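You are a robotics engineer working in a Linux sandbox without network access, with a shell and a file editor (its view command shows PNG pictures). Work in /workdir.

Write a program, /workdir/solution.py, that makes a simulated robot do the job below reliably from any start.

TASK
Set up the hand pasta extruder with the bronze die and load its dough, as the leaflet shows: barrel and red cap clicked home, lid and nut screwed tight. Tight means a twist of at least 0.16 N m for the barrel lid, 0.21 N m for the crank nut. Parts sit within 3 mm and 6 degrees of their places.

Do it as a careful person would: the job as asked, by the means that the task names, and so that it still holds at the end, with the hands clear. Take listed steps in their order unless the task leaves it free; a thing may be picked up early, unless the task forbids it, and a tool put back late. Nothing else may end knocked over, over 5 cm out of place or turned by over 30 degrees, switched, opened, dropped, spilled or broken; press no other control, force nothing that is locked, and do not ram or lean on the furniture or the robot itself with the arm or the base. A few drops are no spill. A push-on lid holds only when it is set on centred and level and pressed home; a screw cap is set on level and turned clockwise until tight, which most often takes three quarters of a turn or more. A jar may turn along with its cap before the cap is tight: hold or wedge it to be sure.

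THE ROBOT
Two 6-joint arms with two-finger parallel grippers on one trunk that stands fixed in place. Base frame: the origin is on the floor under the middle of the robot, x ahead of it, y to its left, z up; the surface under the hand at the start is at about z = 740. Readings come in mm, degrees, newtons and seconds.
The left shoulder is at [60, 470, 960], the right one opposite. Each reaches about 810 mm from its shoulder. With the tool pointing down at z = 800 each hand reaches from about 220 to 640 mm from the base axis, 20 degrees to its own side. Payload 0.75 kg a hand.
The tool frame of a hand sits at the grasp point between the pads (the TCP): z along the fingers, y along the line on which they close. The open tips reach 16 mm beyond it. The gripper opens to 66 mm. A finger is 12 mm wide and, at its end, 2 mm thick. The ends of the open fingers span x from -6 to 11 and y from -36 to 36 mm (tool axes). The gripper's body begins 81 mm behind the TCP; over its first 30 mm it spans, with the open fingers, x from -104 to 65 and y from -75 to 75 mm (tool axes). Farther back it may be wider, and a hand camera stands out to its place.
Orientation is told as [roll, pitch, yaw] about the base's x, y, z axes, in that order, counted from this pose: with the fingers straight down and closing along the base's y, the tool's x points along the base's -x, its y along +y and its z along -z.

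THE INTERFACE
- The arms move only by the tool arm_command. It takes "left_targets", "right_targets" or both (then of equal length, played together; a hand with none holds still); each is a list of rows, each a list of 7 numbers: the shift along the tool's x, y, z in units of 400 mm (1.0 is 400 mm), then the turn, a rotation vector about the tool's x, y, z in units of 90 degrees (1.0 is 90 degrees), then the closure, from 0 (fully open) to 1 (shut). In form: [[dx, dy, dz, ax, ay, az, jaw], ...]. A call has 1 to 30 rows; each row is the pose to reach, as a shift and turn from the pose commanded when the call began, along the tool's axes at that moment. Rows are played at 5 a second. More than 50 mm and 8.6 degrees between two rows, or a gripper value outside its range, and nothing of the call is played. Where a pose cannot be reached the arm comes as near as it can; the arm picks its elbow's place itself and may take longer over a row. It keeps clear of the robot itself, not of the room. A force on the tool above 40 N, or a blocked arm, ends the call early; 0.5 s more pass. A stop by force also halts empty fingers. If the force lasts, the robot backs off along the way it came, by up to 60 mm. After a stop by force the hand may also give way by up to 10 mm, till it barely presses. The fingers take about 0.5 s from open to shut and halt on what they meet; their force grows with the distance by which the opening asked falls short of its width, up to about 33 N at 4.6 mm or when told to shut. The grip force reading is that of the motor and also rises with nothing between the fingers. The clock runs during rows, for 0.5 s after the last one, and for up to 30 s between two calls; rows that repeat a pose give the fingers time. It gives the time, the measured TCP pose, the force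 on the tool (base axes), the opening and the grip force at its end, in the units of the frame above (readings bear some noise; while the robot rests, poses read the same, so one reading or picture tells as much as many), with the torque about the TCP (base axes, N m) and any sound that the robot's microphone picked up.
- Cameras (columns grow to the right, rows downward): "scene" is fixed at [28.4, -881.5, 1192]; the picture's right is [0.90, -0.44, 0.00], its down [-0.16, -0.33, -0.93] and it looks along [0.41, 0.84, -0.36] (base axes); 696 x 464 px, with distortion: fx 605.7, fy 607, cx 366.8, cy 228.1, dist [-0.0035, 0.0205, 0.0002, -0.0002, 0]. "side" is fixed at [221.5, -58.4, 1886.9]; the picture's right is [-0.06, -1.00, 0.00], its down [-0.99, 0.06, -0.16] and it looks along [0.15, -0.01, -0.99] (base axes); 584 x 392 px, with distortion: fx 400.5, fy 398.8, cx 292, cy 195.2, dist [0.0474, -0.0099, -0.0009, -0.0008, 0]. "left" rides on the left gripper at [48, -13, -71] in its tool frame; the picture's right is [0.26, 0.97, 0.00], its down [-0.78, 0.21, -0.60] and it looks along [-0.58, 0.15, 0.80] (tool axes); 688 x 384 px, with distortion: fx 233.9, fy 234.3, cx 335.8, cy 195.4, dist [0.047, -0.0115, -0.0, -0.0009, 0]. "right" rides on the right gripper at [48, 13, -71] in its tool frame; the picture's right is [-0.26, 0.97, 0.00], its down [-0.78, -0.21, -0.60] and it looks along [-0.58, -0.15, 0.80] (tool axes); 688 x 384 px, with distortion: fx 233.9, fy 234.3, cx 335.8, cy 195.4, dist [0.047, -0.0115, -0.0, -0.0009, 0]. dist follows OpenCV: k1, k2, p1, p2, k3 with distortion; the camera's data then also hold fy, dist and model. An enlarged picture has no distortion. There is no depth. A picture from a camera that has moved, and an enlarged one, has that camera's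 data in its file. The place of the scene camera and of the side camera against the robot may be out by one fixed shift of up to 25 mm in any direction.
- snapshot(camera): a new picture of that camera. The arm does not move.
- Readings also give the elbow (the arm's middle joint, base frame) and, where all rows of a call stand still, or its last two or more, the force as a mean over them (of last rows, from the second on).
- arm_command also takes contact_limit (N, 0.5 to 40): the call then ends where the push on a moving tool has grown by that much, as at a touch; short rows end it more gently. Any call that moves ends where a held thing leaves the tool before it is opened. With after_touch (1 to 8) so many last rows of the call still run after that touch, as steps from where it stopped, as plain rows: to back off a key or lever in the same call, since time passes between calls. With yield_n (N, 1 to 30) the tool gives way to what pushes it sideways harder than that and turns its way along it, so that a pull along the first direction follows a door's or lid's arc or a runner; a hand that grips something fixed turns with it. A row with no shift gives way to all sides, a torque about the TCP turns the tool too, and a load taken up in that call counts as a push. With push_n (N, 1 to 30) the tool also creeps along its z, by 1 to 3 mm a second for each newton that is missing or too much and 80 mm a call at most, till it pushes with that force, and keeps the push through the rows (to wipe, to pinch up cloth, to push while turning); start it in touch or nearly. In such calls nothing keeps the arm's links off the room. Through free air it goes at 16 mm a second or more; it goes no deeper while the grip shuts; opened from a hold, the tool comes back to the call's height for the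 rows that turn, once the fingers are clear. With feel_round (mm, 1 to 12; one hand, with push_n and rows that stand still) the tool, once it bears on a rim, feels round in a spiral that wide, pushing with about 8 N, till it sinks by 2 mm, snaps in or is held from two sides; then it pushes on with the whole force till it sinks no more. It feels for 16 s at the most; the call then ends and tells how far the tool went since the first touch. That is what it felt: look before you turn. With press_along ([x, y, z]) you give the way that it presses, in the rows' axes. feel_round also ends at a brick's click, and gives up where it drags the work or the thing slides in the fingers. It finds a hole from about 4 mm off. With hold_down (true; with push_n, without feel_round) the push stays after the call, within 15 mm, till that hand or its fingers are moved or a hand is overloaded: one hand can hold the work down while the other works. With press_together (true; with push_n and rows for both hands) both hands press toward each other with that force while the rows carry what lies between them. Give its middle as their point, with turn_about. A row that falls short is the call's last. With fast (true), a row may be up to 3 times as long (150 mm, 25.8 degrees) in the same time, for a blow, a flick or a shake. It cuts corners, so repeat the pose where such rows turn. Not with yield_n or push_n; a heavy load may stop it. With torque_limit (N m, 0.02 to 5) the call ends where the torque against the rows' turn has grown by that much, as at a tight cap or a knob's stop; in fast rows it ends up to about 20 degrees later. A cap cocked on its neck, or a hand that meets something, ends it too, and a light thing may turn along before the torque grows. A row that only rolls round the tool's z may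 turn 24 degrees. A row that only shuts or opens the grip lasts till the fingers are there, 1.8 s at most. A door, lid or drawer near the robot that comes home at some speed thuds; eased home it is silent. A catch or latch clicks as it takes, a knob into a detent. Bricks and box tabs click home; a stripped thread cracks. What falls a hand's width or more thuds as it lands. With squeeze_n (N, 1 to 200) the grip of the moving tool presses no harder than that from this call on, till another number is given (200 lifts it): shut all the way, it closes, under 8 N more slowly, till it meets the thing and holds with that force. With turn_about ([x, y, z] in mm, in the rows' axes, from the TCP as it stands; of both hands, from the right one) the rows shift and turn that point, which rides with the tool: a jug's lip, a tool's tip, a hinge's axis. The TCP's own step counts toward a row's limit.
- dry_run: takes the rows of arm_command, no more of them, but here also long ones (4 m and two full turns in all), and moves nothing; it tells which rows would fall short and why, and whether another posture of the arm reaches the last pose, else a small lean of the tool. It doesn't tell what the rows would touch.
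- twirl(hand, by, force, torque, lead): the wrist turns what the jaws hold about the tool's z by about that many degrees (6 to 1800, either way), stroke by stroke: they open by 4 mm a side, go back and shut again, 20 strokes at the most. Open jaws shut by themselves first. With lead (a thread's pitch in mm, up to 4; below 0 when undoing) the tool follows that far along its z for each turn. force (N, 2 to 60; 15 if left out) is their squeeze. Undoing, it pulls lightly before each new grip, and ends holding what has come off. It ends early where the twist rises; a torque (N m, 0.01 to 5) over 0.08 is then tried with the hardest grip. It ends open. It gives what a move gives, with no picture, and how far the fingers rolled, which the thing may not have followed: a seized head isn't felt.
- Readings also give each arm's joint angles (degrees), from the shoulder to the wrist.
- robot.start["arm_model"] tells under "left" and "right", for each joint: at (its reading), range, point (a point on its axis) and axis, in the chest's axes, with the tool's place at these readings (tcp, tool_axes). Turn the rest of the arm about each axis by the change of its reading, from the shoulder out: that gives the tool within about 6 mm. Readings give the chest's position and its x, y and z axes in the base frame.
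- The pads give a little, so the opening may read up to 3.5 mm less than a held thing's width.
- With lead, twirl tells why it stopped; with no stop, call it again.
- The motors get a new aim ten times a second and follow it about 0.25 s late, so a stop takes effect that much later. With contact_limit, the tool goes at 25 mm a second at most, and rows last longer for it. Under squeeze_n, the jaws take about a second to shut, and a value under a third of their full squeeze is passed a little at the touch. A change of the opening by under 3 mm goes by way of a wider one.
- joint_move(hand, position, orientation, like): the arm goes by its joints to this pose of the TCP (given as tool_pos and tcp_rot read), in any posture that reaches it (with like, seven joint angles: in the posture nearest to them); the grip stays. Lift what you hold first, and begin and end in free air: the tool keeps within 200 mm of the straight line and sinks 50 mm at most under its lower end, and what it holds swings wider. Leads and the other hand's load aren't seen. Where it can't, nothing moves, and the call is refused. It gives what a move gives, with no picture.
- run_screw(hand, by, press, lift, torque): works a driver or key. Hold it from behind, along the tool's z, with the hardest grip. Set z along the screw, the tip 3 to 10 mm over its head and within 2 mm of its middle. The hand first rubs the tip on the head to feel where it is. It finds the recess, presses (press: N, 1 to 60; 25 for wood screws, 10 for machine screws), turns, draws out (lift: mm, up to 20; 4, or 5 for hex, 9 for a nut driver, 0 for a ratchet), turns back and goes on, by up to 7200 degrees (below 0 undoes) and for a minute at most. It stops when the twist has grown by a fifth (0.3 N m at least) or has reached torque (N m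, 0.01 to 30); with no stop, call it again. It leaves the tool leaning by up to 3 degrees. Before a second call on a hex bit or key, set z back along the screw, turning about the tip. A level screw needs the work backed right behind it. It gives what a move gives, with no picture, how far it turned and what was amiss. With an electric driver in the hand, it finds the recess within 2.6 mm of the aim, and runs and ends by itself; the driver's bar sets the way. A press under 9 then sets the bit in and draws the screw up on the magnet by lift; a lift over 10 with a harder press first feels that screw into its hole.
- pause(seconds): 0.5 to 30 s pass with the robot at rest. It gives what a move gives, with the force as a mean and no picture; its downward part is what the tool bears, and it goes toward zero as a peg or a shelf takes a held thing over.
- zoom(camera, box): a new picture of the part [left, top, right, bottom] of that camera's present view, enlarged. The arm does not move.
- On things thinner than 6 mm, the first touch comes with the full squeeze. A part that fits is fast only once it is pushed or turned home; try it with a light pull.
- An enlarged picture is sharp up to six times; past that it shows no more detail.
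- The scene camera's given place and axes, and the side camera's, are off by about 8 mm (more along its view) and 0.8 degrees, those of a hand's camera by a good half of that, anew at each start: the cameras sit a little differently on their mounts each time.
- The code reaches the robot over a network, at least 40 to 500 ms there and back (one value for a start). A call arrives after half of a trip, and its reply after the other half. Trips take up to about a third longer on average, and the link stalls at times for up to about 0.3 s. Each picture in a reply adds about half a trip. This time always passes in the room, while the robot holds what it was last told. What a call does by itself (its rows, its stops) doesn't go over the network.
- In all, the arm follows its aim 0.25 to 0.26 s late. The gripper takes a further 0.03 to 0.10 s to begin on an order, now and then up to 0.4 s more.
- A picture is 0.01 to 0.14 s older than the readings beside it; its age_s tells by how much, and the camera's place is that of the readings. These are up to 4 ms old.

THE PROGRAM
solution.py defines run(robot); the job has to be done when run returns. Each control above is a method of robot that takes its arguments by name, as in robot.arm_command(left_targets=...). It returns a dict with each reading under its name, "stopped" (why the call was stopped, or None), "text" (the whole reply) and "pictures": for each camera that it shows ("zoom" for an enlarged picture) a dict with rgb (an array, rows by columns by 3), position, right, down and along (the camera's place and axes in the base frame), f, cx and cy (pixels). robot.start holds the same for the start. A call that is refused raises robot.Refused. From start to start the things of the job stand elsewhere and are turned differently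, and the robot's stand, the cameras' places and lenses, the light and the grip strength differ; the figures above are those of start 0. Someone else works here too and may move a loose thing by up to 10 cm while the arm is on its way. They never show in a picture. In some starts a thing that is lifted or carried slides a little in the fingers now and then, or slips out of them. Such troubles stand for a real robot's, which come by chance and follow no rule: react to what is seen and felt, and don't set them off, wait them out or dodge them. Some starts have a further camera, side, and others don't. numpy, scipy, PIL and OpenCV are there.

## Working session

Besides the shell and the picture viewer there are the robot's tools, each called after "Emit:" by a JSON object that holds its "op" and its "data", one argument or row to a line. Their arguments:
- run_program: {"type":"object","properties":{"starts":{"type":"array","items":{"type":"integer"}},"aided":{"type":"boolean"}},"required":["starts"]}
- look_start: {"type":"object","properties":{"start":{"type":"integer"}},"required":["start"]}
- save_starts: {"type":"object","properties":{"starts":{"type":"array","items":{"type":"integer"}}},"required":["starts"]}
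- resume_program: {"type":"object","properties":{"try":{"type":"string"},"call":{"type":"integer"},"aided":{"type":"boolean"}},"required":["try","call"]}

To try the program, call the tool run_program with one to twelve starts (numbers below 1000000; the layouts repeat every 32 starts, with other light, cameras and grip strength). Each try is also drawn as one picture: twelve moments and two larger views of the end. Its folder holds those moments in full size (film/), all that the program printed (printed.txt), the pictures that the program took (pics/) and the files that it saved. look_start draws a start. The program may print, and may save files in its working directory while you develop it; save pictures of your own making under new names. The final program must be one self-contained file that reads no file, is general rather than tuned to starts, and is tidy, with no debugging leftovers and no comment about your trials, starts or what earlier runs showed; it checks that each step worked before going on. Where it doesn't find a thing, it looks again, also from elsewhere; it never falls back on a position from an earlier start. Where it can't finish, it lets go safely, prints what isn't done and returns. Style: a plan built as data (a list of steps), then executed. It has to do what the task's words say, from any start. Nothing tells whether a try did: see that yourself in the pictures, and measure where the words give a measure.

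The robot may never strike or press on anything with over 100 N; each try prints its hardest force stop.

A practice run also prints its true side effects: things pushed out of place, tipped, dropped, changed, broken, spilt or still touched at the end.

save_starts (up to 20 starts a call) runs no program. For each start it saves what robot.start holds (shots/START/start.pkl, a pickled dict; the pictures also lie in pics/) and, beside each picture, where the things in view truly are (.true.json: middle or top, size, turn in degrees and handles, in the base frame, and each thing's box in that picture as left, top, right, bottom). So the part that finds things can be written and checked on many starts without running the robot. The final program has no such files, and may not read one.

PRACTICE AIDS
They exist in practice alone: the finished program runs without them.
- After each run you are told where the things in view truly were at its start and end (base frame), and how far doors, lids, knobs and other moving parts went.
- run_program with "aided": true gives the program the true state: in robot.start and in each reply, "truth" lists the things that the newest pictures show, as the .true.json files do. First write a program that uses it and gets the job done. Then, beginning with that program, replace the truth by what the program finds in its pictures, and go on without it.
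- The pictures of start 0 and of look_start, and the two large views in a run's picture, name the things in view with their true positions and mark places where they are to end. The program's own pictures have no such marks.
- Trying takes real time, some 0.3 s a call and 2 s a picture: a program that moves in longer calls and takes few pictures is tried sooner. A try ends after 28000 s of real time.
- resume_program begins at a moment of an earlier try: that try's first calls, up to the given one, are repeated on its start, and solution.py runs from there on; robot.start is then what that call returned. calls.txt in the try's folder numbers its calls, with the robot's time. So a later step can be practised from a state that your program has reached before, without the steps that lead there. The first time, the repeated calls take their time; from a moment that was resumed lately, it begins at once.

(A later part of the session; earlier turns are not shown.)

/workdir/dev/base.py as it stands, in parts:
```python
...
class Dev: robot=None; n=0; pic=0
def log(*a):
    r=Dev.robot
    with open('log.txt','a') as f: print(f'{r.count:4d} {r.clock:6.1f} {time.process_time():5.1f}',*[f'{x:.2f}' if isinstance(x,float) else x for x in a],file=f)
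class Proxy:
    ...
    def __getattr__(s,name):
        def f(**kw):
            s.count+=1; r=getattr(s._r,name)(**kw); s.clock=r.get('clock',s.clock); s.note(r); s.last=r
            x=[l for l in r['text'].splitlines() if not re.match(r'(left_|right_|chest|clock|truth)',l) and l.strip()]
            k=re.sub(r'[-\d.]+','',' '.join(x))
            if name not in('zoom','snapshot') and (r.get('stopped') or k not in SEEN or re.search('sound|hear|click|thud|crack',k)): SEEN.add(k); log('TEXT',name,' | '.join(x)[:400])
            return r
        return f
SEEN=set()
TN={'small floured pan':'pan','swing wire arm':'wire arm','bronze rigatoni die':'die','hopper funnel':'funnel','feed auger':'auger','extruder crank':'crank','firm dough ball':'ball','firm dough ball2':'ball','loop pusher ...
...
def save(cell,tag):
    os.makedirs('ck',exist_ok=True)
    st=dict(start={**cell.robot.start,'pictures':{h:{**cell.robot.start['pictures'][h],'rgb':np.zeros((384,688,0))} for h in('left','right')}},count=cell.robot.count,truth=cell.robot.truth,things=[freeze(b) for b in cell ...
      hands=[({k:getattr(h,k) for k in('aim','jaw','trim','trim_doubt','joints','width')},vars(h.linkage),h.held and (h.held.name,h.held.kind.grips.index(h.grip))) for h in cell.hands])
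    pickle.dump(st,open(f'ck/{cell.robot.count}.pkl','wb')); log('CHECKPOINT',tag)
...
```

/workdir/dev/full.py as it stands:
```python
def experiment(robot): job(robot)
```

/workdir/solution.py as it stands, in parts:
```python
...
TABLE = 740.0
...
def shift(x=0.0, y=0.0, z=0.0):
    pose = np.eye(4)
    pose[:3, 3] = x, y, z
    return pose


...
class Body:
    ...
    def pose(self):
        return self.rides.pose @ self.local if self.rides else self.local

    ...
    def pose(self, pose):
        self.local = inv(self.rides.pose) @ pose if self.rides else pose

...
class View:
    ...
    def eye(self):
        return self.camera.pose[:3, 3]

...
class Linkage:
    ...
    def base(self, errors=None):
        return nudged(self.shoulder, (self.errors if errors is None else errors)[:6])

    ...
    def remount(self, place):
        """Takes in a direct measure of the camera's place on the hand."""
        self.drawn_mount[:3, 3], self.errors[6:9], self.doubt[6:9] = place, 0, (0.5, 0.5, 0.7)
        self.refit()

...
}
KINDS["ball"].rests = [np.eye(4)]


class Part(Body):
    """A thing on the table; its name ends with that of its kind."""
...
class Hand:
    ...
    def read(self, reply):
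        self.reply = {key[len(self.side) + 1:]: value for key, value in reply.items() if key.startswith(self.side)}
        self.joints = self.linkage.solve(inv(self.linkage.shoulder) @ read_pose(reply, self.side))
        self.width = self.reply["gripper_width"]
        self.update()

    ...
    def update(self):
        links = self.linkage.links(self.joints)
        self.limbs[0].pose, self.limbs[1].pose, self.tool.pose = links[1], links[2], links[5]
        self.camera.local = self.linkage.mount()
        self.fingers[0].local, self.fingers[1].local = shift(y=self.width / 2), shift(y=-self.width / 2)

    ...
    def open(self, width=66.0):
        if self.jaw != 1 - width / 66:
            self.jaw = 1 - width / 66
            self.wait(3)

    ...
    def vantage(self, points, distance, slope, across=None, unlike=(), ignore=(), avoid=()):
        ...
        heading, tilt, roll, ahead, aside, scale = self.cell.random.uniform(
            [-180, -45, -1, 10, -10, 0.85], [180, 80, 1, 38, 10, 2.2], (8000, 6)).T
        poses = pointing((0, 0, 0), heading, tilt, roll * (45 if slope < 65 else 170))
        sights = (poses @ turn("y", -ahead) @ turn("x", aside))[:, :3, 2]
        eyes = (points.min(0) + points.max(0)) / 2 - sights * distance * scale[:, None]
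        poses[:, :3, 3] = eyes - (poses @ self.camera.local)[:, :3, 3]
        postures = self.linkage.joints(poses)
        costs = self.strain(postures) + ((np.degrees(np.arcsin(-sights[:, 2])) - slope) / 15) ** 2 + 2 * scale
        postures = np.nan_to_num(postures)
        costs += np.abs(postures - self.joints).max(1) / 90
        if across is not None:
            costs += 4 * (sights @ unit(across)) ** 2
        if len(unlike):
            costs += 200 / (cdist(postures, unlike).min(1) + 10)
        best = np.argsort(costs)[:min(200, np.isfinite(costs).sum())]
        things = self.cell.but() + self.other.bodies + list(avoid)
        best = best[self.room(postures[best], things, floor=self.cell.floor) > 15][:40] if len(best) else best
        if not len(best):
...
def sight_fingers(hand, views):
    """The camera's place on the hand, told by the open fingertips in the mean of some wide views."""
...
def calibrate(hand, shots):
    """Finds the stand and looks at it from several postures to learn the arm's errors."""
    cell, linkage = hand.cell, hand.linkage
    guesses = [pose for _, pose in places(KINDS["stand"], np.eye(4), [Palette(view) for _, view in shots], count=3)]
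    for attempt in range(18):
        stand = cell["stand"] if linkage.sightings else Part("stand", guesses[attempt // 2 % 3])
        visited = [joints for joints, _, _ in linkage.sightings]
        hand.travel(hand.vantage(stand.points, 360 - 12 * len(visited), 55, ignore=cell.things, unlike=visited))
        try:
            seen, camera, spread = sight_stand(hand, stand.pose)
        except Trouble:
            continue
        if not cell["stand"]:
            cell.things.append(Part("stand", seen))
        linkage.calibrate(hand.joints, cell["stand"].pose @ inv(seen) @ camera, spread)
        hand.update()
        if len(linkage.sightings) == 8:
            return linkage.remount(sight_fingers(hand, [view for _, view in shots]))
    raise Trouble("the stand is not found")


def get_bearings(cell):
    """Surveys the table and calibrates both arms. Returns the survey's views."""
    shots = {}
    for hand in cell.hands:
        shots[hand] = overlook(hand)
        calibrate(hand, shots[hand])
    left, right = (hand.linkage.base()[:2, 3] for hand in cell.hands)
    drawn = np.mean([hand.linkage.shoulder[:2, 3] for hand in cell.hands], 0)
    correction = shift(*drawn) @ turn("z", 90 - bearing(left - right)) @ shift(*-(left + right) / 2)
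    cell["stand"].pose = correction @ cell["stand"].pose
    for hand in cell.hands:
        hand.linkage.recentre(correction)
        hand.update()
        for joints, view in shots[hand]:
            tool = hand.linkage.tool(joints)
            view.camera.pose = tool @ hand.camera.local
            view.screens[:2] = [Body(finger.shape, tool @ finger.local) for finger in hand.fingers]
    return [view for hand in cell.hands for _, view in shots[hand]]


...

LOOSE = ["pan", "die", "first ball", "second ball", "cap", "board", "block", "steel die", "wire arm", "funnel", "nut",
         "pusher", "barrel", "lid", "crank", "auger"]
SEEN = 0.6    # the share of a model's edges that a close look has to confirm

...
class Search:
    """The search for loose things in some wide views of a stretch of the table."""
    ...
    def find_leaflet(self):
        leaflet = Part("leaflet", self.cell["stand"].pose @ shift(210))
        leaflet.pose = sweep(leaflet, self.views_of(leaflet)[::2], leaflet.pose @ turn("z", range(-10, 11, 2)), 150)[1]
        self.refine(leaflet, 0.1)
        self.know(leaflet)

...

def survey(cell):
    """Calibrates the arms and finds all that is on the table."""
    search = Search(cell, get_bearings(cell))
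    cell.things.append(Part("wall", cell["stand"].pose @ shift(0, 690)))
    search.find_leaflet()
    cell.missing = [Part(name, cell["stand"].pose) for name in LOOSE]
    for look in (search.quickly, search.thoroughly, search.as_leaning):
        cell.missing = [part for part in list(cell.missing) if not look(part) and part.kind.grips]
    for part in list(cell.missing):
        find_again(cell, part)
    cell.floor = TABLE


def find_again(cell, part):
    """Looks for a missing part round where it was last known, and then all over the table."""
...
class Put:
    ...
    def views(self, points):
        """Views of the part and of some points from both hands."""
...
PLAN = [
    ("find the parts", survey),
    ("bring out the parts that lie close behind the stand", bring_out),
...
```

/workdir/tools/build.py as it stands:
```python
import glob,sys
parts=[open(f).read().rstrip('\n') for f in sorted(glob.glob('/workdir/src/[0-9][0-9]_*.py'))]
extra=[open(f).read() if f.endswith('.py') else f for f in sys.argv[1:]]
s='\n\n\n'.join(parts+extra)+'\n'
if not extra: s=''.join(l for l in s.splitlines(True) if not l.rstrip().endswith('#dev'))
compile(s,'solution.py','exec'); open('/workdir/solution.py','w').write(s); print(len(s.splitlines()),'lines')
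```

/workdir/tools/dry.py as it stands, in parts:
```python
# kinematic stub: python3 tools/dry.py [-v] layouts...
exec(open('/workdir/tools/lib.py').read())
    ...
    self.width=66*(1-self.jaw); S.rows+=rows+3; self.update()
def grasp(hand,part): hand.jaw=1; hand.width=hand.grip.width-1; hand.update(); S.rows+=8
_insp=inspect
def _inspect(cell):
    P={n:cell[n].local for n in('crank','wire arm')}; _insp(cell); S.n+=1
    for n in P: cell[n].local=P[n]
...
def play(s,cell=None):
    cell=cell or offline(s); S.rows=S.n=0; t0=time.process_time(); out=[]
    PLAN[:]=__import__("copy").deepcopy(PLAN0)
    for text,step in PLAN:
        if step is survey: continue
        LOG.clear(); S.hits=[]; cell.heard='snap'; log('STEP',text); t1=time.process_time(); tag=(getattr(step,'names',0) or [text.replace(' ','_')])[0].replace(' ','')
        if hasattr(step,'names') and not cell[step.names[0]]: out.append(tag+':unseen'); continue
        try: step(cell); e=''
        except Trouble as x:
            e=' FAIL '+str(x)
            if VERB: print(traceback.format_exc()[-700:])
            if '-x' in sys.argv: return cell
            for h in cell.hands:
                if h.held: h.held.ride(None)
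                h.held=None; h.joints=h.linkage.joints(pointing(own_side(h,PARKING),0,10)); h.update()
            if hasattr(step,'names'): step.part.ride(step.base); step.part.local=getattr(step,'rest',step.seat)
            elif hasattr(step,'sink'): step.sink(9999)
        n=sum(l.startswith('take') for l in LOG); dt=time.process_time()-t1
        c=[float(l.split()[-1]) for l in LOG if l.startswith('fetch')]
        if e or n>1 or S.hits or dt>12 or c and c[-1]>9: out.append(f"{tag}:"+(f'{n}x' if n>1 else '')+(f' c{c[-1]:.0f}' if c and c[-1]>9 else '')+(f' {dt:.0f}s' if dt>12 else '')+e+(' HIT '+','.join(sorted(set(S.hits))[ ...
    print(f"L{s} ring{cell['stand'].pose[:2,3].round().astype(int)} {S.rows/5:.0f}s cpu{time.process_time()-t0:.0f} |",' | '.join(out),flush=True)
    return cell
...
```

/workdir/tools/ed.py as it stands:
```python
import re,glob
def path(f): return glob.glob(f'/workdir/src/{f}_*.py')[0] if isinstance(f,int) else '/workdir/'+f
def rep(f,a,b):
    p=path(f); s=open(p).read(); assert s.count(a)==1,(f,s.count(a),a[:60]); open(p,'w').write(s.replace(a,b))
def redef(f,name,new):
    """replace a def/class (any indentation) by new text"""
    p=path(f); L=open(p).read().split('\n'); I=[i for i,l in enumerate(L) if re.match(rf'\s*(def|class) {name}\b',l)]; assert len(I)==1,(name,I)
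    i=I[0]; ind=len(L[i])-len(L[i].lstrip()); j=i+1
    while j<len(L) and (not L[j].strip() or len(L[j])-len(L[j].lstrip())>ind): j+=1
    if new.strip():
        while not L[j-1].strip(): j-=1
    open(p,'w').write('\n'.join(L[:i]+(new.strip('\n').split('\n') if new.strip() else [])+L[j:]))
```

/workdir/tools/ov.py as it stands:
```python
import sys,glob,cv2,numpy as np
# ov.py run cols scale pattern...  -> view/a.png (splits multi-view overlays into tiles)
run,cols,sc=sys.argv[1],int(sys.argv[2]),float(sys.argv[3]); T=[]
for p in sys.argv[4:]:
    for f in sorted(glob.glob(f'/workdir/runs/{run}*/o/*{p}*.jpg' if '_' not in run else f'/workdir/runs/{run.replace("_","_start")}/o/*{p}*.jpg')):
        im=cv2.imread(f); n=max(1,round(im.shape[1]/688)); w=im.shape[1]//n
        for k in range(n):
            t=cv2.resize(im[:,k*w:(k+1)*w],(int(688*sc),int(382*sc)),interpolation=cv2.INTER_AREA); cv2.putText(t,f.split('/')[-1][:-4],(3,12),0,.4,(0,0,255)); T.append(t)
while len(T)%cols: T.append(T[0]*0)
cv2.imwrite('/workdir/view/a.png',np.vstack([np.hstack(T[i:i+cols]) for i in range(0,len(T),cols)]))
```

```bash
cd /workdir && export OMP_NUM_THREADS=1 OPENBLAS_NUM_THREADS=1; sed -i 's/SEEN\.add/TEXTS.add/; s/not in SEEN/not in TEXTS/; s/^SEEN=set()/TEXTS=set()/' dev/base.py && python3 - <<'EOF'
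exec(open('tools/ed.py').read())
rep('dev/base.py',"def log(*a):\n    r=Dev.robot\n    with open('log.txt','a') as f: print(","_print=print\ndef print(s): log('PRINT',s[:150]); s.startswith('Not done') or _print(s[:150])\ndef log(*a):\n    r=Dev.robot\n    with open('log.txt','a') as f: _print(")
rep(60,"""        postures = np.nan_to_num(postures)
        costs +=""","""        costs[np.minimum(poses[:, 2, 3], eyes[:, 2]) < self.cell.floor + 40] = np.inf
        postures = np.nan_to_num(postures)
        costs +=""")
rep(60,"""self.robot, self.things, self.missing, self.heard = robot, [], [], \"\"""","""self.robot, self.things, self.missing, self.views, self.heard = robot, [], [], [], \"\"""")
rep(70,"""    for attempt in range(18):
        stand =""","""    for attempt in range(18):
        if len(linkage.sightings) == 8:
            return linkage.remount(sight_fingers(hand, [view for _, view in shots]))
        stand =""")
rep(70,"""        hand.update()
        if len(linkage.sightings) == 8:
            return linkage.remount(sight_fingers(hand, [view for _, view in shots]))
""","""        hand.update()
""")
rep(70,'''"""Surveys the table and calibrates both arms. Returns the survey's views."""''','''"""Takes wide views of the table and calibrates both arms."""''')
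rep(70,"    return [view for hand in cell.hands for _, view in shots[hand]]","""    cell.views = [view for hand in cell.hands for _, view in shots[hand]]
    cell.things.append(Part("wall", cell["stand"].pose @ shift(0, 690)))
    cell.missing = [Part(name, cell["stand"].pose) for name in LOOSE]
    log('calibrated', cell['stand'].pose[:2, 3], *[x for h in cell.hands for x in (h.camera.local[:3, 3], h.linkage.errors[12:])])  #dev""")
rep(75,'''LOOSE = ["pan", "die", "first ball", "second ball", "cap", "board", "block", "steel die", "wire arm", "funnel", "nut",
         "pusher", "barrel", "lid", "crank", "auger"]
''','')
rep(50,'''KINDS["ball"].rests = [np.eye(4)]
''','''KINDS["ball"].rests = [np.eye(4)]
LOOSE = ["pan", "die", "first ball", "second ball", "cap", "board", "block", "steel die", "wire arm", "funnel", "nut",
         "pusher", "barrel", "lid", "crank", "auger"]
''')
redef(75,'survey','''def survey(cell):
    """Finds all that is on the table."""
    search = Search(cell, cell.views)
    if not cell["leaflet"]:
        search.find_leaflet()
    for look in (search.quickly, search.thoroughly, search.as_leaning):
        cell.missing = [part for part in list(cell.missing) if not look(part) and part.kind.grips]
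    for part in list(cell.missing):
        find_again(cell, part)
    cell.floor, cell.views = TABLE, []
''')
rep(90,'''    ("find the parts", survey),''','''    ("look over the table and calibrate the arms", get_bearings),
    ("find the parts", survey),''')
rep('tools/dry.py','if step is survey: continue','if step in (survey,get_bearings): continue')
rep('dev/base.py',"'hands','missing')","'hands','missing','views')")
EOF
python3 tools/build.py dev/base.py dev/full.py; python3 -m pyflakes solution.py 2>&1 | head; rm -f view/a.png; python3 tools/ov.py 042_start4 2 1 '*sightpan*' ; ls runs/042_start4/o | grep pan
```

```text
2493 lines
python3.13: No module named pyflakes
0075_sightpan.jpg
0121_sightpan.jpg
0134_sightpan.jpg
0136_sightpan.jpg
0141_sightpan.jpg
0144_sightpan.jpg
0148_mpan.jpgTraceback (most recent call last):
  File "/workdir/tools/ov.py", line 10, in <module>
    cv2.imwrite('/workdir/view/a.png',np.vstack([np.hstack(T[i:i+cols]) for i in range(0,len(T),cols)]))
                                      ~~~~~~~~~^^^^^^^^^^^^^^^^^^^^^^^^^^^^^^^^^^^^^^^^^^^^^^^^^^^^^^^^
    return _nx.concatenate(arrs, 0, dtype=dtype, casting=casting)
           ~~~~~~~~~~~~~~~^^^^^^^^^^^^^^^^^^^^^^^^^^^^^^^^^^^^^^^
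ValueError: need at least one array to concatenate
```

View /workdir/view/a.png

```text
The path /workdir/view/a.png does not exist. Please provide a valid path.
```

```bash
cd /workdir && cat tools/ov.py; python3 tools/ov.py 042_start4 2 .9 0121 0136 0141 0144
```

```text
import sys,glob,cv2,numpy as np
# ov.py run cols scale pattern...  -> view/a.png (splits multi-view overlays into tiles)
run,cols,sc=sys.argv[1],int(sys.argv[2]),float(sys.argv[3]); T=[]
for p in sys.argv[4:]:
    for f in sorted(glob.glob(f'/workdir/runs/{run}*/o/*{p}*.jpg' if '_' not in run else f'/workdir/runs/{run.replace("_","_start")}/o/*{p}*.jpg')):
        im=cv2.imread(f); n=max(1,round(im.shape[1]/688)); w=im.shape[1]//n
        for k in range(n):
            t=cv2.resize(im[:,k*w:(k+1)*w],(int(688*sc),int(382*sc)),interpolation=cv2.INTER_AREA); cv2.putText(t,f.split('/')[-1][:-4],(3,12),0,.4,(0,0,255)); T.append(t)
while len(T)%cols: T.append(T[0]*0)
cv2.imwrite('/workdir/view/a.png',np.vstack([np.hstack(T[i:i+cols]) for i in range(0,len(T),cols)]))Traceback (most recent call last):
  File "/workdir/tools/ov.py", line 10, in <module>
    cv2.imwrite('/workdir/view/a.png',np.vstack([np.hstack(T[i:i+cols]) for i in range(0,len(T),cols)]))
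                                      ~~~~~~~~~^^^^^^^^^^^^^^^^^^^^^^^^^^^^^^^^^^^^^^^^^^^^^^^^^^^^^^^^
    return _nx.concatenate(arrs, 0, dtype=dtype, casting=casting)
           ~~~~~~~~~~~~~~~^^^^^^^^^^^^^^^^^^^^^^^^^^^^^^^^^^^^^^^
ValueError: need at least one array to concatenate
```

View /workdir/view/a.png

```text
The path /workdir/view/a.png does not exist. Please provide a valid path.
```

```bash
cd /workdir && python3 tools/ov.py 042_4 2 .9 0121 0136 0141 0144
```

```text
(no output)
```

View /workdir/view/a.png

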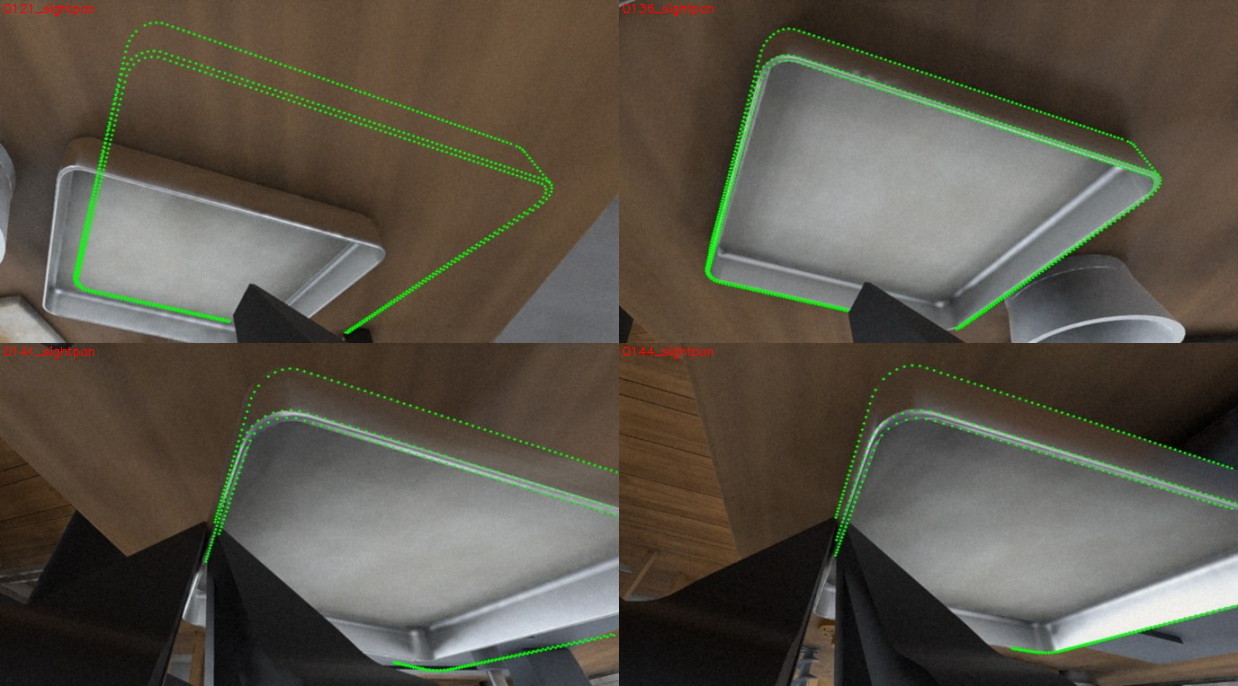

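Emit:
{"op": "run_program", "data": {
  "starts": [0,2,4,6],
  "aided": true
}}

```text
start 0: the program ran to its end; ended at 2211 s after 1018 calls; force stops 0; side effects: none; picture: runs/043_start0/film.png
truly, at the start (base frame, mm): small floured pan middle [315.0, 118.0, 750.0], turned -175.0 degrees; swing wire arm middle [401.0, 437.0, 751.0], turned 90.0 degrees; bronze rigatoni die middle [390.0, -184.0, 751.0], turned -165.0 degrees; hopper funnel middle [523.0, 204.0, 758.0], turned -82.0 degrees; feed auger middle [610.0, -134.0, 834.0], turned 101.0 degrees; extruder crank middle [293.0, -325.0, 751.0], turned -83.0 degrees; firm dough ball middle [590.0, 276.0, 754.0], turned -146.0 degrees; firm dough ball middle [431.0, 226.0, 754.0], turned -3.0 degrees; loop pusher middle [449.0, 318.0, 786.0], turned 86.0 degrees; post cap middle [273.0, -41.0, 748.0], turned -165.0 degrees; extruder barrel middle [562.0, -469.0, 815.0], turned 85.0 degrees; barrel lid middle [629.0, 41.0, 755.0], turned 176.0 degrees; crank nut middle [389.0, -353.0, 749.0], turned -50.0 degrees; steel spaghetti die middle [306.0, -115.0, 751.0], turned -90.0 degrees; extruder stand middle [481.0, 6.0, 785.0], turned -90.0 degrees; dough board middle [521.0, 315.0, 744.0], turned -90.0 degrees
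truly, at the end (base frame, mm): small floured pan middle [462.0, 0.0, 764.0], turned 90.0 degrees; swing wire arm middle [410.0, 117.0, 801.0], turned 165.0 degrees; bronze rigatoni die middle [472.0, 1.0, 820.0], turned -160.0 degrees; hopper funnel middle [469.0, -64.0, 932.0], turned -160.0 degrees; feed auger middle [471.0, 0.0, 925.0], turned 81.0 degrees; extruder crank middle [471.0, 45.0, 1018.0], turned 89.0 degrees; firm dough ball middle [471.0, -64.0, 891.0], turned -165.0 degrees; firm dough ball middle [469.0, -63.0, 862.0], turned -37.0 degrees; loop pusher middle [469.0, -63.0, 952.0], turned -92.0 degrees; post cap middle [471.0, 88.0, 821.0], turned -164.0 degrees; extruder barrel middle [470.0, -27.0, 892.0], turned -91.0 degrees; barrel lid middle [470.0, 0.0, 970.0], turned 162.0 degrees; crank nut middle [470.0, 2.0, 1017.0], turned -37.0 degrees
The extruder is set up and loaded.

start 2: the program ran to its end; ended at 773 s after 357 calls; force stops 0; side effects: none; picture: runs/043_start2/film.png
truly, at the start (base frame, mm): small floured pan middle [348.0, 285.0, 750.0], turned -85.0 degrees; swing wire arm middle [348.0, 537.0, 751.0], turned 21.0 degrees; bronze rigatoni die middle [310.0, -129.0, 751.0], turned 92.0 degrees; hopper funnel middle [574.0, 291.0, 758.0], turned -11.0 degrees; feed auger middle [517.0, -45.0, 834.0], turned -23.0 degrees; extruder crank middle [401.0, -144.0, 751.0], turned -93.0 degrees; firm dough ball middle [446.0, 383.0, 754.0], turned 76.0 degrees; firm dough ball middle [674.0, 394.0, 754.0], turned -126.0 degrees; loop pusher middle [279.0, 422.0, 786.0], turned 153.0 degrees; post cap middle [501.0, 260.0, 748.0], turned 165.0 degrees; extruder barrel middle [482.0, -298.0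, 815.0], turned 90.0 degrees; barrel lid middle [320.0, 163.0, 755.0], turned 158.0 degrees; crank nut middle [292.0, -214.0, 749.0], turned 46.0 degrees; steel spaghetti die middle [306.0, -15.0, 751.0], turned -90.0 degrees; extruder stand middle [481.0, 106.0, 785.0], turned -90.0 degrees; dough board middle [521.0, 415.0, 744.0], turned -90.0 degrees
truly, at the end (base frame, mm): small floured pan middle [462.0, 100.0, 766.0], turned -88.0 degrees; swing wire arm middle [410.0, 217.0, 801.0], turned 165.0 degrees; bronze rigatoni die middle [470.0, 100.0, 820.0], turned 117.0 degrees; hopper funnel middle [471.0, 37.0, 932.0], turned -59.0 degrees; feed auger middle [471.0, 101.0, 925.0], turned -44.0 degrees; extruder crank middle [401.0, -144.0, 751.0], turned -93.0 degrees; firm dough ball middle [446.0, 383.0, 754.0], turned 76.0 degrees; firm dough ball middle [674.0, 394.0, 754.0], turned -126.0 degrees; loop pusher middle [279.0, 422.0, 786.0], turned 153.0 degrees; post cap middle [471.0, 188.0, 821.0], turned 121.0 degrees; extruder barrel middle [471.0, 73.0, 892.0], turned -89.0 degrees; barrel lid middle [471.0, 101.0, 979.0], turned -162.0 degrees; crank nut middle [292.0, -214.0, 749.0], turned 46.0 degrees; dough board middle [521.0, 415.0, 744.0], turned -90.0 degrees
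Could not screw the lid tight: the left arm does not reach.

start 4: the program ran to its end; ended at 819 s after 329 calls; force stops 2, the hardest at 40 N; side effects: none; picture: runs/043_start4/film.png
truly, at the start (base frame, mm): small floured pan middle [393.0, 225.0, 750.0], turned -123.0 degrees; swing wire arm middle [416.0, 354.0, 751.0], turned 180.0 degrees; bronze rigatoni die middle [372.0, -216.0, 751.0], turned 11.0 degrees; hopper funnel middle [343.0, -16.0, 758.0], turned 25.0 degrees; feed auger middle [347.0, -334.0, 834.0], turned -139.0 degrees; extruder crank middle [457.0, -327.0, 751.0], turned -73.0 degrees; firm dough ball middle [699.0, 234.0, 754.0], turned -99.0 degrees; firm dough ball middle [493.0, 470.0, 754.0], turned 7.0 degrees; loop pusher middle [595.0, 202.0, 786.0], turned -82.0 degrees; post cap middle [402.0, 99.0, 748.0], turned 117.0 degrees; extruder barrel middle [654.0, -181.0, 815.0], turned 82.0 degrees; barrel lid middle [454.0, -189.0, 755.0], turned -74.0 degrees; crank nut middle [613.0, -420.0, 749.0], turned -91.0 degrees; steel spaghetti die middle [356.0, -115.0, 751.0], turned -90.0 degrees; dough board middle [571.0, 315.0, 744.0], turned -90.0 degrees; extruder stand middle [531.0, 6.0, 785.0], turned -90.0 degrees
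truly, at the end (base frame, mm): small floured pan middle [547.0, 21.0, 764.0], turned 77.0 degrees; swing wire arm middle [508.0, 121.0, 811.0], turned 178.0 degrees; bronze rigatoni die middle [555.0, 20.0, 820.0], turned 40.0 degrees; hopper funnel middle [581.0, 168.0, 758.0], turned 49.0 degrees; feed auger middle [347.0, -334.0, 834.0], turned -139.0 degrees; extruder crank middle [457.0, -327.0, 751.0], turned -73.0 degrees; firm dough ball middle [699.0, 234.0, 754.0], turned -99.0 degrees; firm dough ball middle [493.0, 470.0, 754.0], turned 7.0 degrees; loop pusher middle [598.0, 205.0, 786.0], turned -73.0 degrees; post cap middle [582.0, 84.0, 763.0], turned 79.0 degrees; extruder barrel middle [426.0, 219.0, 766.0], turned 98.0 degrees; barrel lid middle [454.0, -189.0, 755.0], turned -74.0 degrees; crank nut middle [613.0, -420.0, 749.0], turned -91.0 degrees; dough board middle [571.0, 315.0, 744.0], turned -90.0 degrees; extruder stand middle [566.0, 24.0, 785.0], turned -103.0 degrees
ValueError: cannot convert float NaN to integer

start 6: the program ran to its end; ended at 580 s after 247 calls; force stops 0; side effects: hp barrel is still touched; picture: runs/043_start6/film.png
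truly, at the start (base frame, mm): small floured pan middle [380.0, 230.0, 750.0], turned -79.0 degrees; swing wire arm middle [371.0, 399.0, 751.0], turned -124.0 degrees; bronze rigatoni die middle [337.0, 37.0, 751.0], turned -150.0 degrees; hopper funnel middle [729.0, 267.0, 758.0], turned 65.0 degrees; feed auger middle [623.0, -17.0, 834.0], turned 116.0 degrees; extruder crank middle [312.0, -288.0, 751.0], turned -76.0 degrees; firm dough ball middle [615.0, 109.0, 754.0], turned 140.0 degrees; firm dough ball middle [653.0, 225.0, 754.0], turned -90.0 degrees; loop pusher middle [579.0, 449.0, 786.0], turned -26.0 degrees; post cap middle [271.0, 191.0, 748.0], turned 83.0 degrees; extruder barrel middle [443.0, -482.0, 766.0], turned 144.0 degrees; barrel lid middle [420.0, -218.0, 755.0], turned -4.0 degrees; crank nut middle [411.0, -343.0, 749.0], turned 13.0 degrees; steel spaghetti die middle [306.0, -115.0, 751.0], turned -90.0 degrees; extruder stand middle [481.0, 6.0, 785.0], turned -90.0 degrees; dough board middle [521.0, 315.0, 744.0], turned -90.0 degrees
truly, at the end (base frame, mm): small floured pan middle [463.0, -1.0, 764.0], turned -90.0 degrees; swing wire arm middle [410.0, 117.0, 801.0], turned 165.0 degrees; bronze rigatoni die middle [470.0, 0.0, 820.0], turned -160.0 degrees; hopper funnel middle [729.0, 267.0, 758.0], turned 65.0 degrees; feed auger middle [623.0, -17.0, 834.0], turned 116.0 degrees; extruder crank middle [312.0, -288.0, 751.0], turned -76.0 degrees; firm dough ball middle [615.0, 109.0, 754.0], turned 140.0 degrees; firm dough ball middle [653.0, 225.0, 754.0], turned -90.0 degrees; loop pusher middle [579.0, 449.0, 786.0], turned -26.0 degrees; post cap middle [471.0, 88.0, 821.0], turned 137.0 degrees; extruder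 barrel middle [439.0, -485.0, 792.0], turned 149.0 degrees; barrel lid middle [420.0, -218.0, 755.0], turned -4.0 degrees; crank nut middle [411.0, -343.0, 749.0], turned 13.0 degrees; drying block middle [534.0, -287.0, 750.0], turned -96.0 degrees
ValueError: cannot convert float NaN to integer
```

```bash
cd /workdir; cat > tools/st <<'EOF'
#!/bin/bash
# st RUN_start PATTERN [PATTERN2]: log from the step matching PATTERN up to its checkpoint (or that of PATTERN2)
/workdir/tools/lg $1 | sed -n "/STEP.*$2/,/CHECKPOINT.*${3:-$2}/p" | grep -v CHECKPOINT | cut -c1-${W:-190}
EOF
chmod +x tools/st; tools/lg 043_0 | grep "STEP\|TROUBLE\|TEXT\|VERIFY" | cut -c1-200; ls runs/043_start0/film | tail -4
```

```text
 0 0 0.7 STEP look over the table and calibrate the arms
 1 0.8 0.7 TEXT joint_move 
 74 134.8 5.9 STEP find the parts
 106 210.4 31.9 STEP bring out the parts that lie close behind the stand
 106 210.4 36.4 STEP slide the pan under the ring
VERIFY pan [-0.5 -0.3 -0.5 -0.3 -0.1 0.1] 0.79 0.85 pan[462, 0, 764] y90 t0
 126 252.4 38.3 STEP hang the wire arm on the post
VERIFY wire arm [0.2 -0.3 0.5 -1.8 -1.5 0.1] 2.09 0.84 wire arm[410, 118, 800] y164 t3
 148 293.2 41.6 STEP lay the bronze die in the ring
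VERIFY die [0.7 0.7 0.3 -0.3 -0.1 0 ] 1.07 0.94 die[472, 1, 820] y-160 t0
 169 337.3 43.9 STEP click the red cap on the post
 187 378.6 46.2 TEXT arm_command left joints allow a turn about the tool's z of: [170, -170] | heard: snap
VERIFY cap [0.2 0 0.1 0.1 0.2 0 ] 0.23 0.90 cap[471, 88, 821] y-164 t0
 191 383.2 46.7 STEP click the barrel into the ring
 212 436.6 49.3 TEXT arm_command right joints allow a turn about the tool's z of: [200, -140] | heard: snap
VERIFY barrel [-0.4 -0.1 0 -0.2 -0.2 0.7] 0.46 0.84 barrel[471, -27, 892] y-89 t0
 217 441.6 50.1 STEP set the funnel on the hopper
VERIFY funnel [-0.3 0.5 0.2 0.4 -0.1 0 ] 0.56 0.81 funnel[471, -64, 932] y-160 t0
 238 489.7 52.7 STEP lower the auger into the barrel
VERIFY auger [-2 0.2 0 -0.3 0.3 2.9] 1.92 0.91 auger[470, 0, 925] y138 t0
 261 538.8 56.5 STEP set the lid on the barrel
VERIFY lid [-0.2 -0.1 0.7 0.6 0.8 0 ] 0.75 0.88 lid[471, -1, 979] y-178 t0
 286 588.2 60.4 STEP screw the lid tight
 336 727.6 62.8 TROUBLE the lid is not on its thread @ __call__>regrip left w65.9 
VERIFY lid 0.52 0.76 lid[473, 3, 971] y161 t1 auger[472, 2, 925] y140 t1 barrel[471, -25, 893] y-92 t1
 413 857.3 65.5 STEP put the crank on the auger
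 422 880.1 66.8 TEXT arm_command right joints allow a turn about the tool's z of: [160, -180] | stopped in row 10 (right hand): the held thing left the tool; the commanded pose is now the measured one
 424 880.9 66.8 TROUBLE stopped in row 10 (right hand): the held thing left the tool; the commanded pose is now the measured one @ __call__>offer>offer>go>travel>follow>send right w0 [333, -331, 751] 
VERIFY crank [0.9 -1.5 -0.9 0.2 -1.7 -2.4] 2.40 0.40 crank[438, 34, 1015] y139 t6
 469 978.8 91.5 TROUBLE the crank is not on its seat @ __call__>verify
 473 991.8 92 STEP set the nut on the auger
VERIFY nut [0.1 1.3 0.5 -0.2 -0.4 0 ] 1.40 0.88 nut[471, 4, 1023] y-151 t1
 493 1029.5 95.3 STEP screw the nut tight
VERIFY nut 0.58 0.96 nut[468, 6, 1017] y-38 t3 auger[469, 3, 926] y79 t3 barrel[469, -25, 894] y-91 t2
 792 1661.1 105.1 STEP load the first dough ball
 809 1701.8 109.1 TEXT arm_command left joints allow a turn about the tool's z of: [50, -300] | heard: thud
VERIFY first ball [-1.1 -1 9.4 0 0 0 ] True [590, 276, 754] yaw -146 tilt 0 z [740, 769] [469, -63, 864] yaw -37 tilt 2 z [849, 879]
 814 1719.6 109.9 STEP load the second dough ball
VERIFY second ball [1.1 2.3 7.8 0 0 0 ] True [592, 274, 806] yaw -146 tilt 0 z [792, 821] [469, -62, 864] yaw -37 tilt 2 z [849, 879]
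 838 1790.4 116.1 STEP put the pusher on the dough
 850 1818.5 117.5 TROUBLE the pusher has slipped @ __call__>offer>fetch>take>check_hold left w11.1 [450, 318, 839] yaw 86 tilt 1 z [792, 885]
VERIFY pusher [-1 -1.7 1 -0.8 -0.2 4.5] 2.57 0.46 pusher[462, -62, 954] y-91 t9
 921 2003.2 150.8 TROUBLE the pusher is not on its seat @ __call__>verify
VERIFY pusher [-0.8 0.3 -1.1 0.6 -1.7 0.6] 2.56 0.80 pusher[465, -60, 954] y-92 t3
 950 2053.2 157 TROUBLE the pusher is not on its seat @ __call__>verify
VERIFY pusher [-0.4 1.2 -1.1 -0.1 0.3 -0.1] 1.71 0.81 pusher[467, -59, 954] y-92 t2
 975 2092.9 162.7 STEP stand the barrel upright
1004 2169.4 171 STEP turn the crank and the wire arm to their places
1016 2198.2 173.4 STEP take the hands away
08_1221s.png
09_1506s.png
10_1858s.png
11_2211s.png
```

```bash
cd /workdir && tools/st 043_4 pan barrel | tail -120
```

```text
aside funnel 1.71
sight funnel [1.1 -2.9 0.4 0 0.1 0 ] 0.97 1
take funnel left tilt 0.00 moved [1.1 -2.9 0.4 0 0.1 0 ]
close in [-0.1 1.2 0.2]
sight funnel [0.1 0.2 0.3 0.1 0.2 0 ] 0.86 1
sight funnel [0 0 0 0 0 0.] 0.89 1
set down [0.3 0.6 0.7 0 0.1 0.1]
fetch pan 3.05
sight pan [-0.1 0.1 1.4 0.3 0.7 0 ] 0.89 1
take pan left tilt 20.00 moved [0.2 0.1 0.6 0.3 0.7 0 ]
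close in [0.1 0.1 0.2]
sight pan [0 -0.5 -0.4 -0.4 -0.2 0.4] 0.87 1
sight pan [-0.4 0.3 0.4 0 0.4 -0.1] 0.94 1
measure pan [-0.7 0.5 -0.2 0.1 -0.2 0 ] sup 0.93 
peck 4.50 0.80 [1.3 -2.2 0 -0.4 -0.5 0 ] offset [0 0 0.]
down [1.3 -2.2 0.8 -0.4 -0.5 0 ]
measure pan [0.8 -1.8 -0.2 0.1 0.2 -0.1] sup 0.90 
VERIFY pan [0.8 -1.8 -0.2 0.1 0.2 -0.1] 1.99 0.90 pan[513, -2, 764] y90 t0
 138 337.5 46 STEP hang the wire arm on the post
fetch wire arm 1.76
sight wire arm [1.5 -0.2 -0.6 -0.3 -0.2 -0.1] 0.78 1
take wire arm left tilt 10.00 moved [1.5 -0.1 -0.6 -0.3 -0.2 -0.1]
close in [1.9 -0.3 0.6]
sight wire arm [-0.2 0.2 1.8 -0.9 0.1 -0.1] 0.87 1
sight wire arm [0.7 -0.8 -0.9 0.3 0.7 -0.3] 0.90 1
measure wire arm [-1.2 0.7 0.6 -0.1 -0.9 0.4] sup 0.88 
peck 31.10 23.18 [-0.4 0 0 0.1 -0.1 0.2] offset [0 0 0.]
down [-0.1 0 0.4 0.1 0.1 -0.2]
measure wire arm [0.1 -0.6 0.6 -2.6 -1.1 -1 ] sup 0.78 
VERIFY wire arm [0.1 -0.6 0.6 -2.6 -1.1 -1 ] 2.37 0.78 wire arm[460, 118, 800] y164 t3
 161 382.3 48.5 TROUBLE the wire arm is not on its seat @ __call__>verify
fetch wire arm 1.98
sight wire arm [1.6 -0.6 -0.7 -0.3 -2.6 1.9] 0.93 1
take wire arm left tilt 10.00 moved [0.7 -0.5 -0.7 -0.3 -2.6 1.9]
close in [-0.6 0.9 -0.2]
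sight wire arm [-0.3 0.7 0.6 2.1 2.4 0.3] 0.89 1
sight wire arm [-0.1 0.1 0 0.5 0.3 -0.1] 0.87 1
measure wire arm [-0.6 -0.1 0.2 -1 -1.3 -0.6] sup 0.89 
peck 31.10 23.78 [0.1 0.2 0 -0.1 -0.2 0 ] offset [0 0 0.]
down [0.6 -0.5 0.3 -0.1 0 -0.1]
measure wire arm [0.3 -0.3 0.3 -1.3 -2.2 -0.2] sup 0.88 
VERIFY wire arm [0.3 -0.3 0.3 -1.3 -2.2 -0.2] 2.74 0.88 wire arm[460, 118, 800] y165 t3
 183 423.5 50.9 TROUBLE the wire arm is not on its seat @ __call__>verify
fetch wire arm 1.95
sight wire arm [1.7 -0.6 0.1 -2.2 -2.4 0.8] 0.93 1
take wire arm left tilt 10.00 moved [0.8 0.1 0.1 -2.2 -2.4 0.8]
close in [0.6 -0.7 0.9]
sight wire arm [-0.1 0.2 -0.2 2.5 3.1 0.1] 0.87 1
sight wire arm [-0.1 0.2 0 0.4 0.3 0.1] 0.87 1
measure wire arm [-1.2 0.3 -0.1 -0.4 -1.6 -0.8] sup 0.82 
peck 31.10 21.96 [-0.9 -0.2 0 0 0.1 0.3] offset [0 0 0.]
down [-0.7 0.2 0.1 0 0.2 0.2]
measure wire arm [0.2 -0.4 0.7 -2.1 -1.4 0.1] sup 0.79 
VERIFY wire arm [0.2 -0.4 0.7 -2.1 -1.4 0.1] 2.07 0.79 wire arm[460, 117, 800] y165 t3
 205 471.4 53.1 STEP lay the bronze die in the ring
fetch die 3.93
sight die [1.1 0 -0.7 0 -0.3 0 ] 0.95 1
take die right tilt 20.00 moved [1 0 -0.7 0 -0.3 0 ]
close in [0.1 0.3 0.5]
sight die [0.6 0.3 0 0.1 -1.3 0 ] 0.96 1
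sight die [-0.1 -0.1 -0.2 -0.1 0.5 0 ] 0.96 1
measure die [-1.4 -0.8 0.1 -0.7 0.8 0 ] sup 0.93 
peck 21.70 6.42 [-1.2 -1.2 0 -0.3 0.3 -0.1] offset [0 0 0.]
down [-0.4 -0.8 0 -0.1 -0.1 -0.1]
measure die [0.3 -0.5 0.4 -0.3 -0.3 0 ] sup 0.96 
VERIFY die [0.3 -0.5 0.4 -0.3 -0.3 0 ] 0.67 0.96 die[521, -1, 820] y51 t0
 226 523.6 55.1 STEP click the red cap on the post
fetch cap 3.40
sight cap [2.1 -2 1 0 0.2 0 ] 0.94 1
take cap left tilt 20.00 moved [2.1 -2 1 0 0.2 0 ]
close in [0.6 1.2 0 ]
sight cap [0 1.6 -0.7 0.4 0.8 0 ] 0.93 1
sight cap [0.1 0 0.2 0 -0.2 0 ] 0.94 1
measure cap [-1 0.3 -1.1 0.7 0.1 0 ] sup 0.95 
peck 10.30 1.04 [0.6 -0.5 0 -0.1 -0.2 0.1] offset [0 0 0.]
down [0.6 0 1.1 0.1 -0.2 -0.1]
press 6 [0.6 -0.5 1.1 0 -0.1 0 ]
press 10 [0.1 0.2 1.1 0.1 -0.1 0 ]
 246 579.2 56.9 TEXT arm_command left joints allow a turn about the tool's z of: [70, -270] | heard: snap
press 14 [0 -0.3 0.1 0 -0.1 -0.1]
measure cap [0.1 -0.2 0 0 0.2 0 ] sup 0.94 
VERIFY cap [0.1 -0.2 0 0 0.2 0 ] 0.29 0.94 cap[521, 88, 821] y57 t0
 250 584.4 57.4 STEP click the barrel into the ring
fetch barrel inf
stopover 5.67 (array([349.9, 221 ]), np.float64(45.0))
sight barrel [-0.6 0.6 1.6 0 0.1 -0.8] 0.88 1
take barrel right tilt 60.00 moved [-0.3 0.5 1.6 0 0.1 -0.8]
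close in [0 0.7 -0.9]
sight barrel [-0.9 -1.7 -0.7 -0.6 0.4 0 ] 0.98 1
sight barrel [-0.9 -0.6 -0.3 -0.2 0.3 0 ] 0.96 1
set down [0.4 -0.6 -0.2 -0.2 -0.3 0.1]
fetch barrel 1.78
sight barrel [0.6 -0.6 3.9 0.2 -0.2 -0.1] 0.30 1
guess barrel [463.9 185 740 ] 0.33 [457.9 191 765.8] 92.70
check barrel 0.02 0.92
sight barrel [0 -0.1 1.1 0.4 0.2 0.1] 0.81 1
fetch barrel inf
stopover 7.53 (array([342., 240.]), np.float64(0.0))
sight barrel [1.9 0.1 1.1 -0.5 0.9 -0.4] 0.95 1
take barrel left tilt 85.00 moved [1.5 -0.8 -0.3 -0.5 0.9 -0.4]
close in [1.2 0.6 -0.2]
 286 696.8 67.9 TEXT arm_command left joints allow a turn about the tool's z of: [180, -170] | heard: pop
sight barrel [-1.2 -1.3 -5.1 0.2 -2.6 0.8] 0.89 1
 288 699.9 68.2 TEXT arm_command left joints allow a turn about the tool's z of: [140, -200] | stops so far: 1, the hardest at 40 N | stopped in row 8 (left hand): the force on the tool pass
 289 701 68.2 TEXT joint_move stops so far: 1, the hardest at 40 N
 290 701 68.2 TROUBLE stopped in row 8 (left hand): the force on the tool passed its limit at 40 N (the readings are from after the stop); the commanded pose is now the measured one @ __call
 291 704.1 68.2 TEXT arm_command left joints allow a turn about the tool's z of: [140, -200] | stops so far: 1, the hardest at 40 N
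sight barrel [-2.3 -4 -9.1 1.2 -3.9 1.6] 0.71 1
sight barrel [-2.8 -2.9 -14.6 -1 -5.8 1.5] 0.84 15
set down [-2.1 1.5 1.1 0.3 0.7 -0.2]
fetch barrel inf
stopover 7.52 (array([342., 240.]), np.float64(0.0))
sight barrel [-2.2 2.8 0.3 0 0.2 -0.5] 0.97 1
take barrel left tilt 85.00 moved [-2.7 1.7 -0.1 0 0.2 -0.5]
close in [1.1 0.5 0.8]
sight barrel [1 0.7 2.2 0.9 0.8 -0.4] 0.89 1
 304 737.1 71.5 TEXT arm_command left joints allow a turn about the tool's z of: [140, -200] | stops so far: 2, the hardest at 40 N | stopped in row 8 (left hand): the force on the tool pass
 306 738.3 71.5 TROUBLE stopped in row 8 (left hand): the force on the tool passed its limit at 40 N (the readings are from after the stop); the commanded pose is now the measured one @ __ca
sight barrel [-1.2 2.8 -6.6 -1.3 -1.7 -1 ] 0.53 1
sight barrel [-4.6 -5.6 -27.7 -0.6 -12.3 2.8] 0.91 15
```

```bash
cd /workdir && python3 -c "
import cv2,numpy as np
a=cv2.imread('runs/043_start0/film.png'); print(a.shape)
b=cv2.imread('runs/043_start4/film.png'); s=1400/b.shape[1]; cv2.imwrite('view/a.png',cv2.resize(b,None,fx=s,fy=s,interpolation=cv2.INTER_AREA))
"; tools/st 043_4 barrel | tail -22 | grep -v "^ *File"; tools/st 043_6 barrel| grep -v "^ *File" | head -24; tools/st 043_2 "screw the lid" | head -12;  tools/st 043_2 "pan"
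```

```text
(1000, 1280, 3)
sight barrel [1.9 0.1 1.1 -0.5 0.9 -0.4] 0.95 1
take barrel left tilt 85.00 moved [1.5 -0.8 -0.3 -0.5 0.9 -0.4]
close in [1.2 0.6 -0.2]
 286 696.8 67.9 TEXT arm_command left joints allow a turn about the tool's z of: [180, -170] | heard: pop
sight barrel [-1.2 -1.3 -5.1 0.2 -2.6 0.8] 0.89 1
 288 699.9 68.2 TEXT arm_command left joints allow a turn about the tool's z of: [140, -200] | stops so far: 1, the hardest at 40 N | stopped in row 8 (left hand): the force on the tool pass
 289 701 68.2 TEXT joint_move stops so far: 1, the hardest at 40 N
 290 701 68.2 TROUBLE stopped in row 8 (left hand): the force on the tool passed its limit at 40 N (the readings are from after the stop); the commanded pose is now the measured one @ __call
 291 704.1 68.2 TEXT arm_command left joints allow a turn about the tool's z of: [140, -200] | stops so far: 1, the hardest at 40 N
sight barrel [-2.3 -4 -9.1 1.2 -3.9 1.6] 0.71 1
sight barrel [-2.8 -2.9 -14.6 -1 -5.8 1.5] 0.84 15
set down [-2.1 1.5 1.1 0.3 0.7 -0.2]
fetch barrel inf
stopover 7.52 (array([342., 240.]), np.float64(0.0))
sight barrel [-2.2 2.8 0.3 0 0.2 -0.5] 0.97 1
take barrel left tilt 85.00 moved [-2.7 1.7 -0.1 0 0.2 -0.5]
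close in [1.1 0.5 0.8]
sight barrel [1 0.7 2.2 0.9 0.8 -0.4] 0.89 1
 304 737.1 71.5 TEXT arm_command left joints allow a turn about the tool's z of: [140, -200] | stops so far: 2, the hardest at 40 N | stopped in row 8 (left hand): the force on the tool pass
 306 738.3 71.5 TROUBLE stopped in row 8 (left hand): the force on the tool passed its limit at 40 N (the readings are from after the stop); the commanded pose is now the measured one @ __ca
sight barrel [-1.2 2.8 -6.6 -1.3 -1.7 -1 ] 0.53 1
sight barrel [-4.6 -5.6 -27.7 -0.6 -12.3 2.8] 0.91 15
 239 551.3 58 STEP click the barrel into the ring
fetch barrel 2.29
sight barrel [1.3 -1.2 -2.2 -1.2 -1.3 -0.3] 0.79 1
take barrel right tilt 45.00 moved [0.8 -0.8 -1.6 -1.2 -1.3 -0.3]
close in [1.2 -0.4 -0.8]
sight barrel [-2.6 -2.6 -1.4 0.5 1.7 -0.2] 0.36 1
sight barrel [-4.5 -4.8 -47.5 -21.2 7.4 1.2] 0.77 15
Traceback (most recent call last):
ValueError: cannot convert float NaN to integer
PRINT ValueError: cannot convert float NaN to integer
 247 579.9 60.2 END
 307 635.1 70.4 STEP screw the lid tight
screw left 30.00 -135.00 50.00
close in [0.2 -0.2 0.8]
measure lid [0.1 0.6 0 -0.4 -0.1 -0.2] sup 0.86 lean 0.8
stroke 1050 [0.7 -2.4 -4.9] lid[471, 101, 979] y-162 t0 auger[471, 101, 925] y-44 t0
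 313 652.5 71.1 TROUBLE the left arm does not reach @ __call__>regrip>glide>trace left w66 
screw left 30.00 -135.00 50.00
close in [0.5 -0.8 1.3]
measure lid [0.3 0 -0.1 -0.2 0 0.1] sup 0.87 lean 0.9
stroke 1050 [0.1 -1.6 -3.9] lid[471, 101, 979] y-162 t0 auger[471, 101, 925] y-44 t0
 319 669.3 72 TROUBLE the left arm does not reach @ __call__>regrip>glide>trace left w66 
screw left 30.00 -135.00 50.00
 106 219.4 41.4 STEP slide the pan under the ring
fetch pan 2.64
sight pan [-2.1 0.1 -0.6 -0.1 0.1 -0.3] 0.69 1
take pan left tilt 20.00 moved [-2.1 0.4 -0.5 -0.1 0.1 -0.3]
close in [-0.3 0.3 -0.7]
sight pan [1 1.1 -2.9 -0.2 -4.6 -1.6] 0.78 1
sight pan [0.4 1.2 -2.2 0.4 -0.3 -0.3] 0.81 1
measure pan [1.3 0 0.2 -1.2 -0.1 0.1] sup 0.59 
sight pan [0.1 0.4 -0.8 -3.2 -0.7 -0.3] 0.85 1
measure pan [1.4 0.2 0.2 -0.1 0.2 -0.1] sup 0.58 
peck 4.50 -2.35 [0.9 2.7 0 0.4 -0.2 0.2] offset [0 0 0.]
down [0.9 2.7 -2.4 0.4 -0.2 0.2]
measure pan [-0.6 0.6 1.7 2.7 0.1 1.9] sup 0.84 
VERIFY pan [-0.6 0.6 1.7 2.7 0.1 1.9] 2.08 0.84 pan[462, 100, 766] y-88 t3
```

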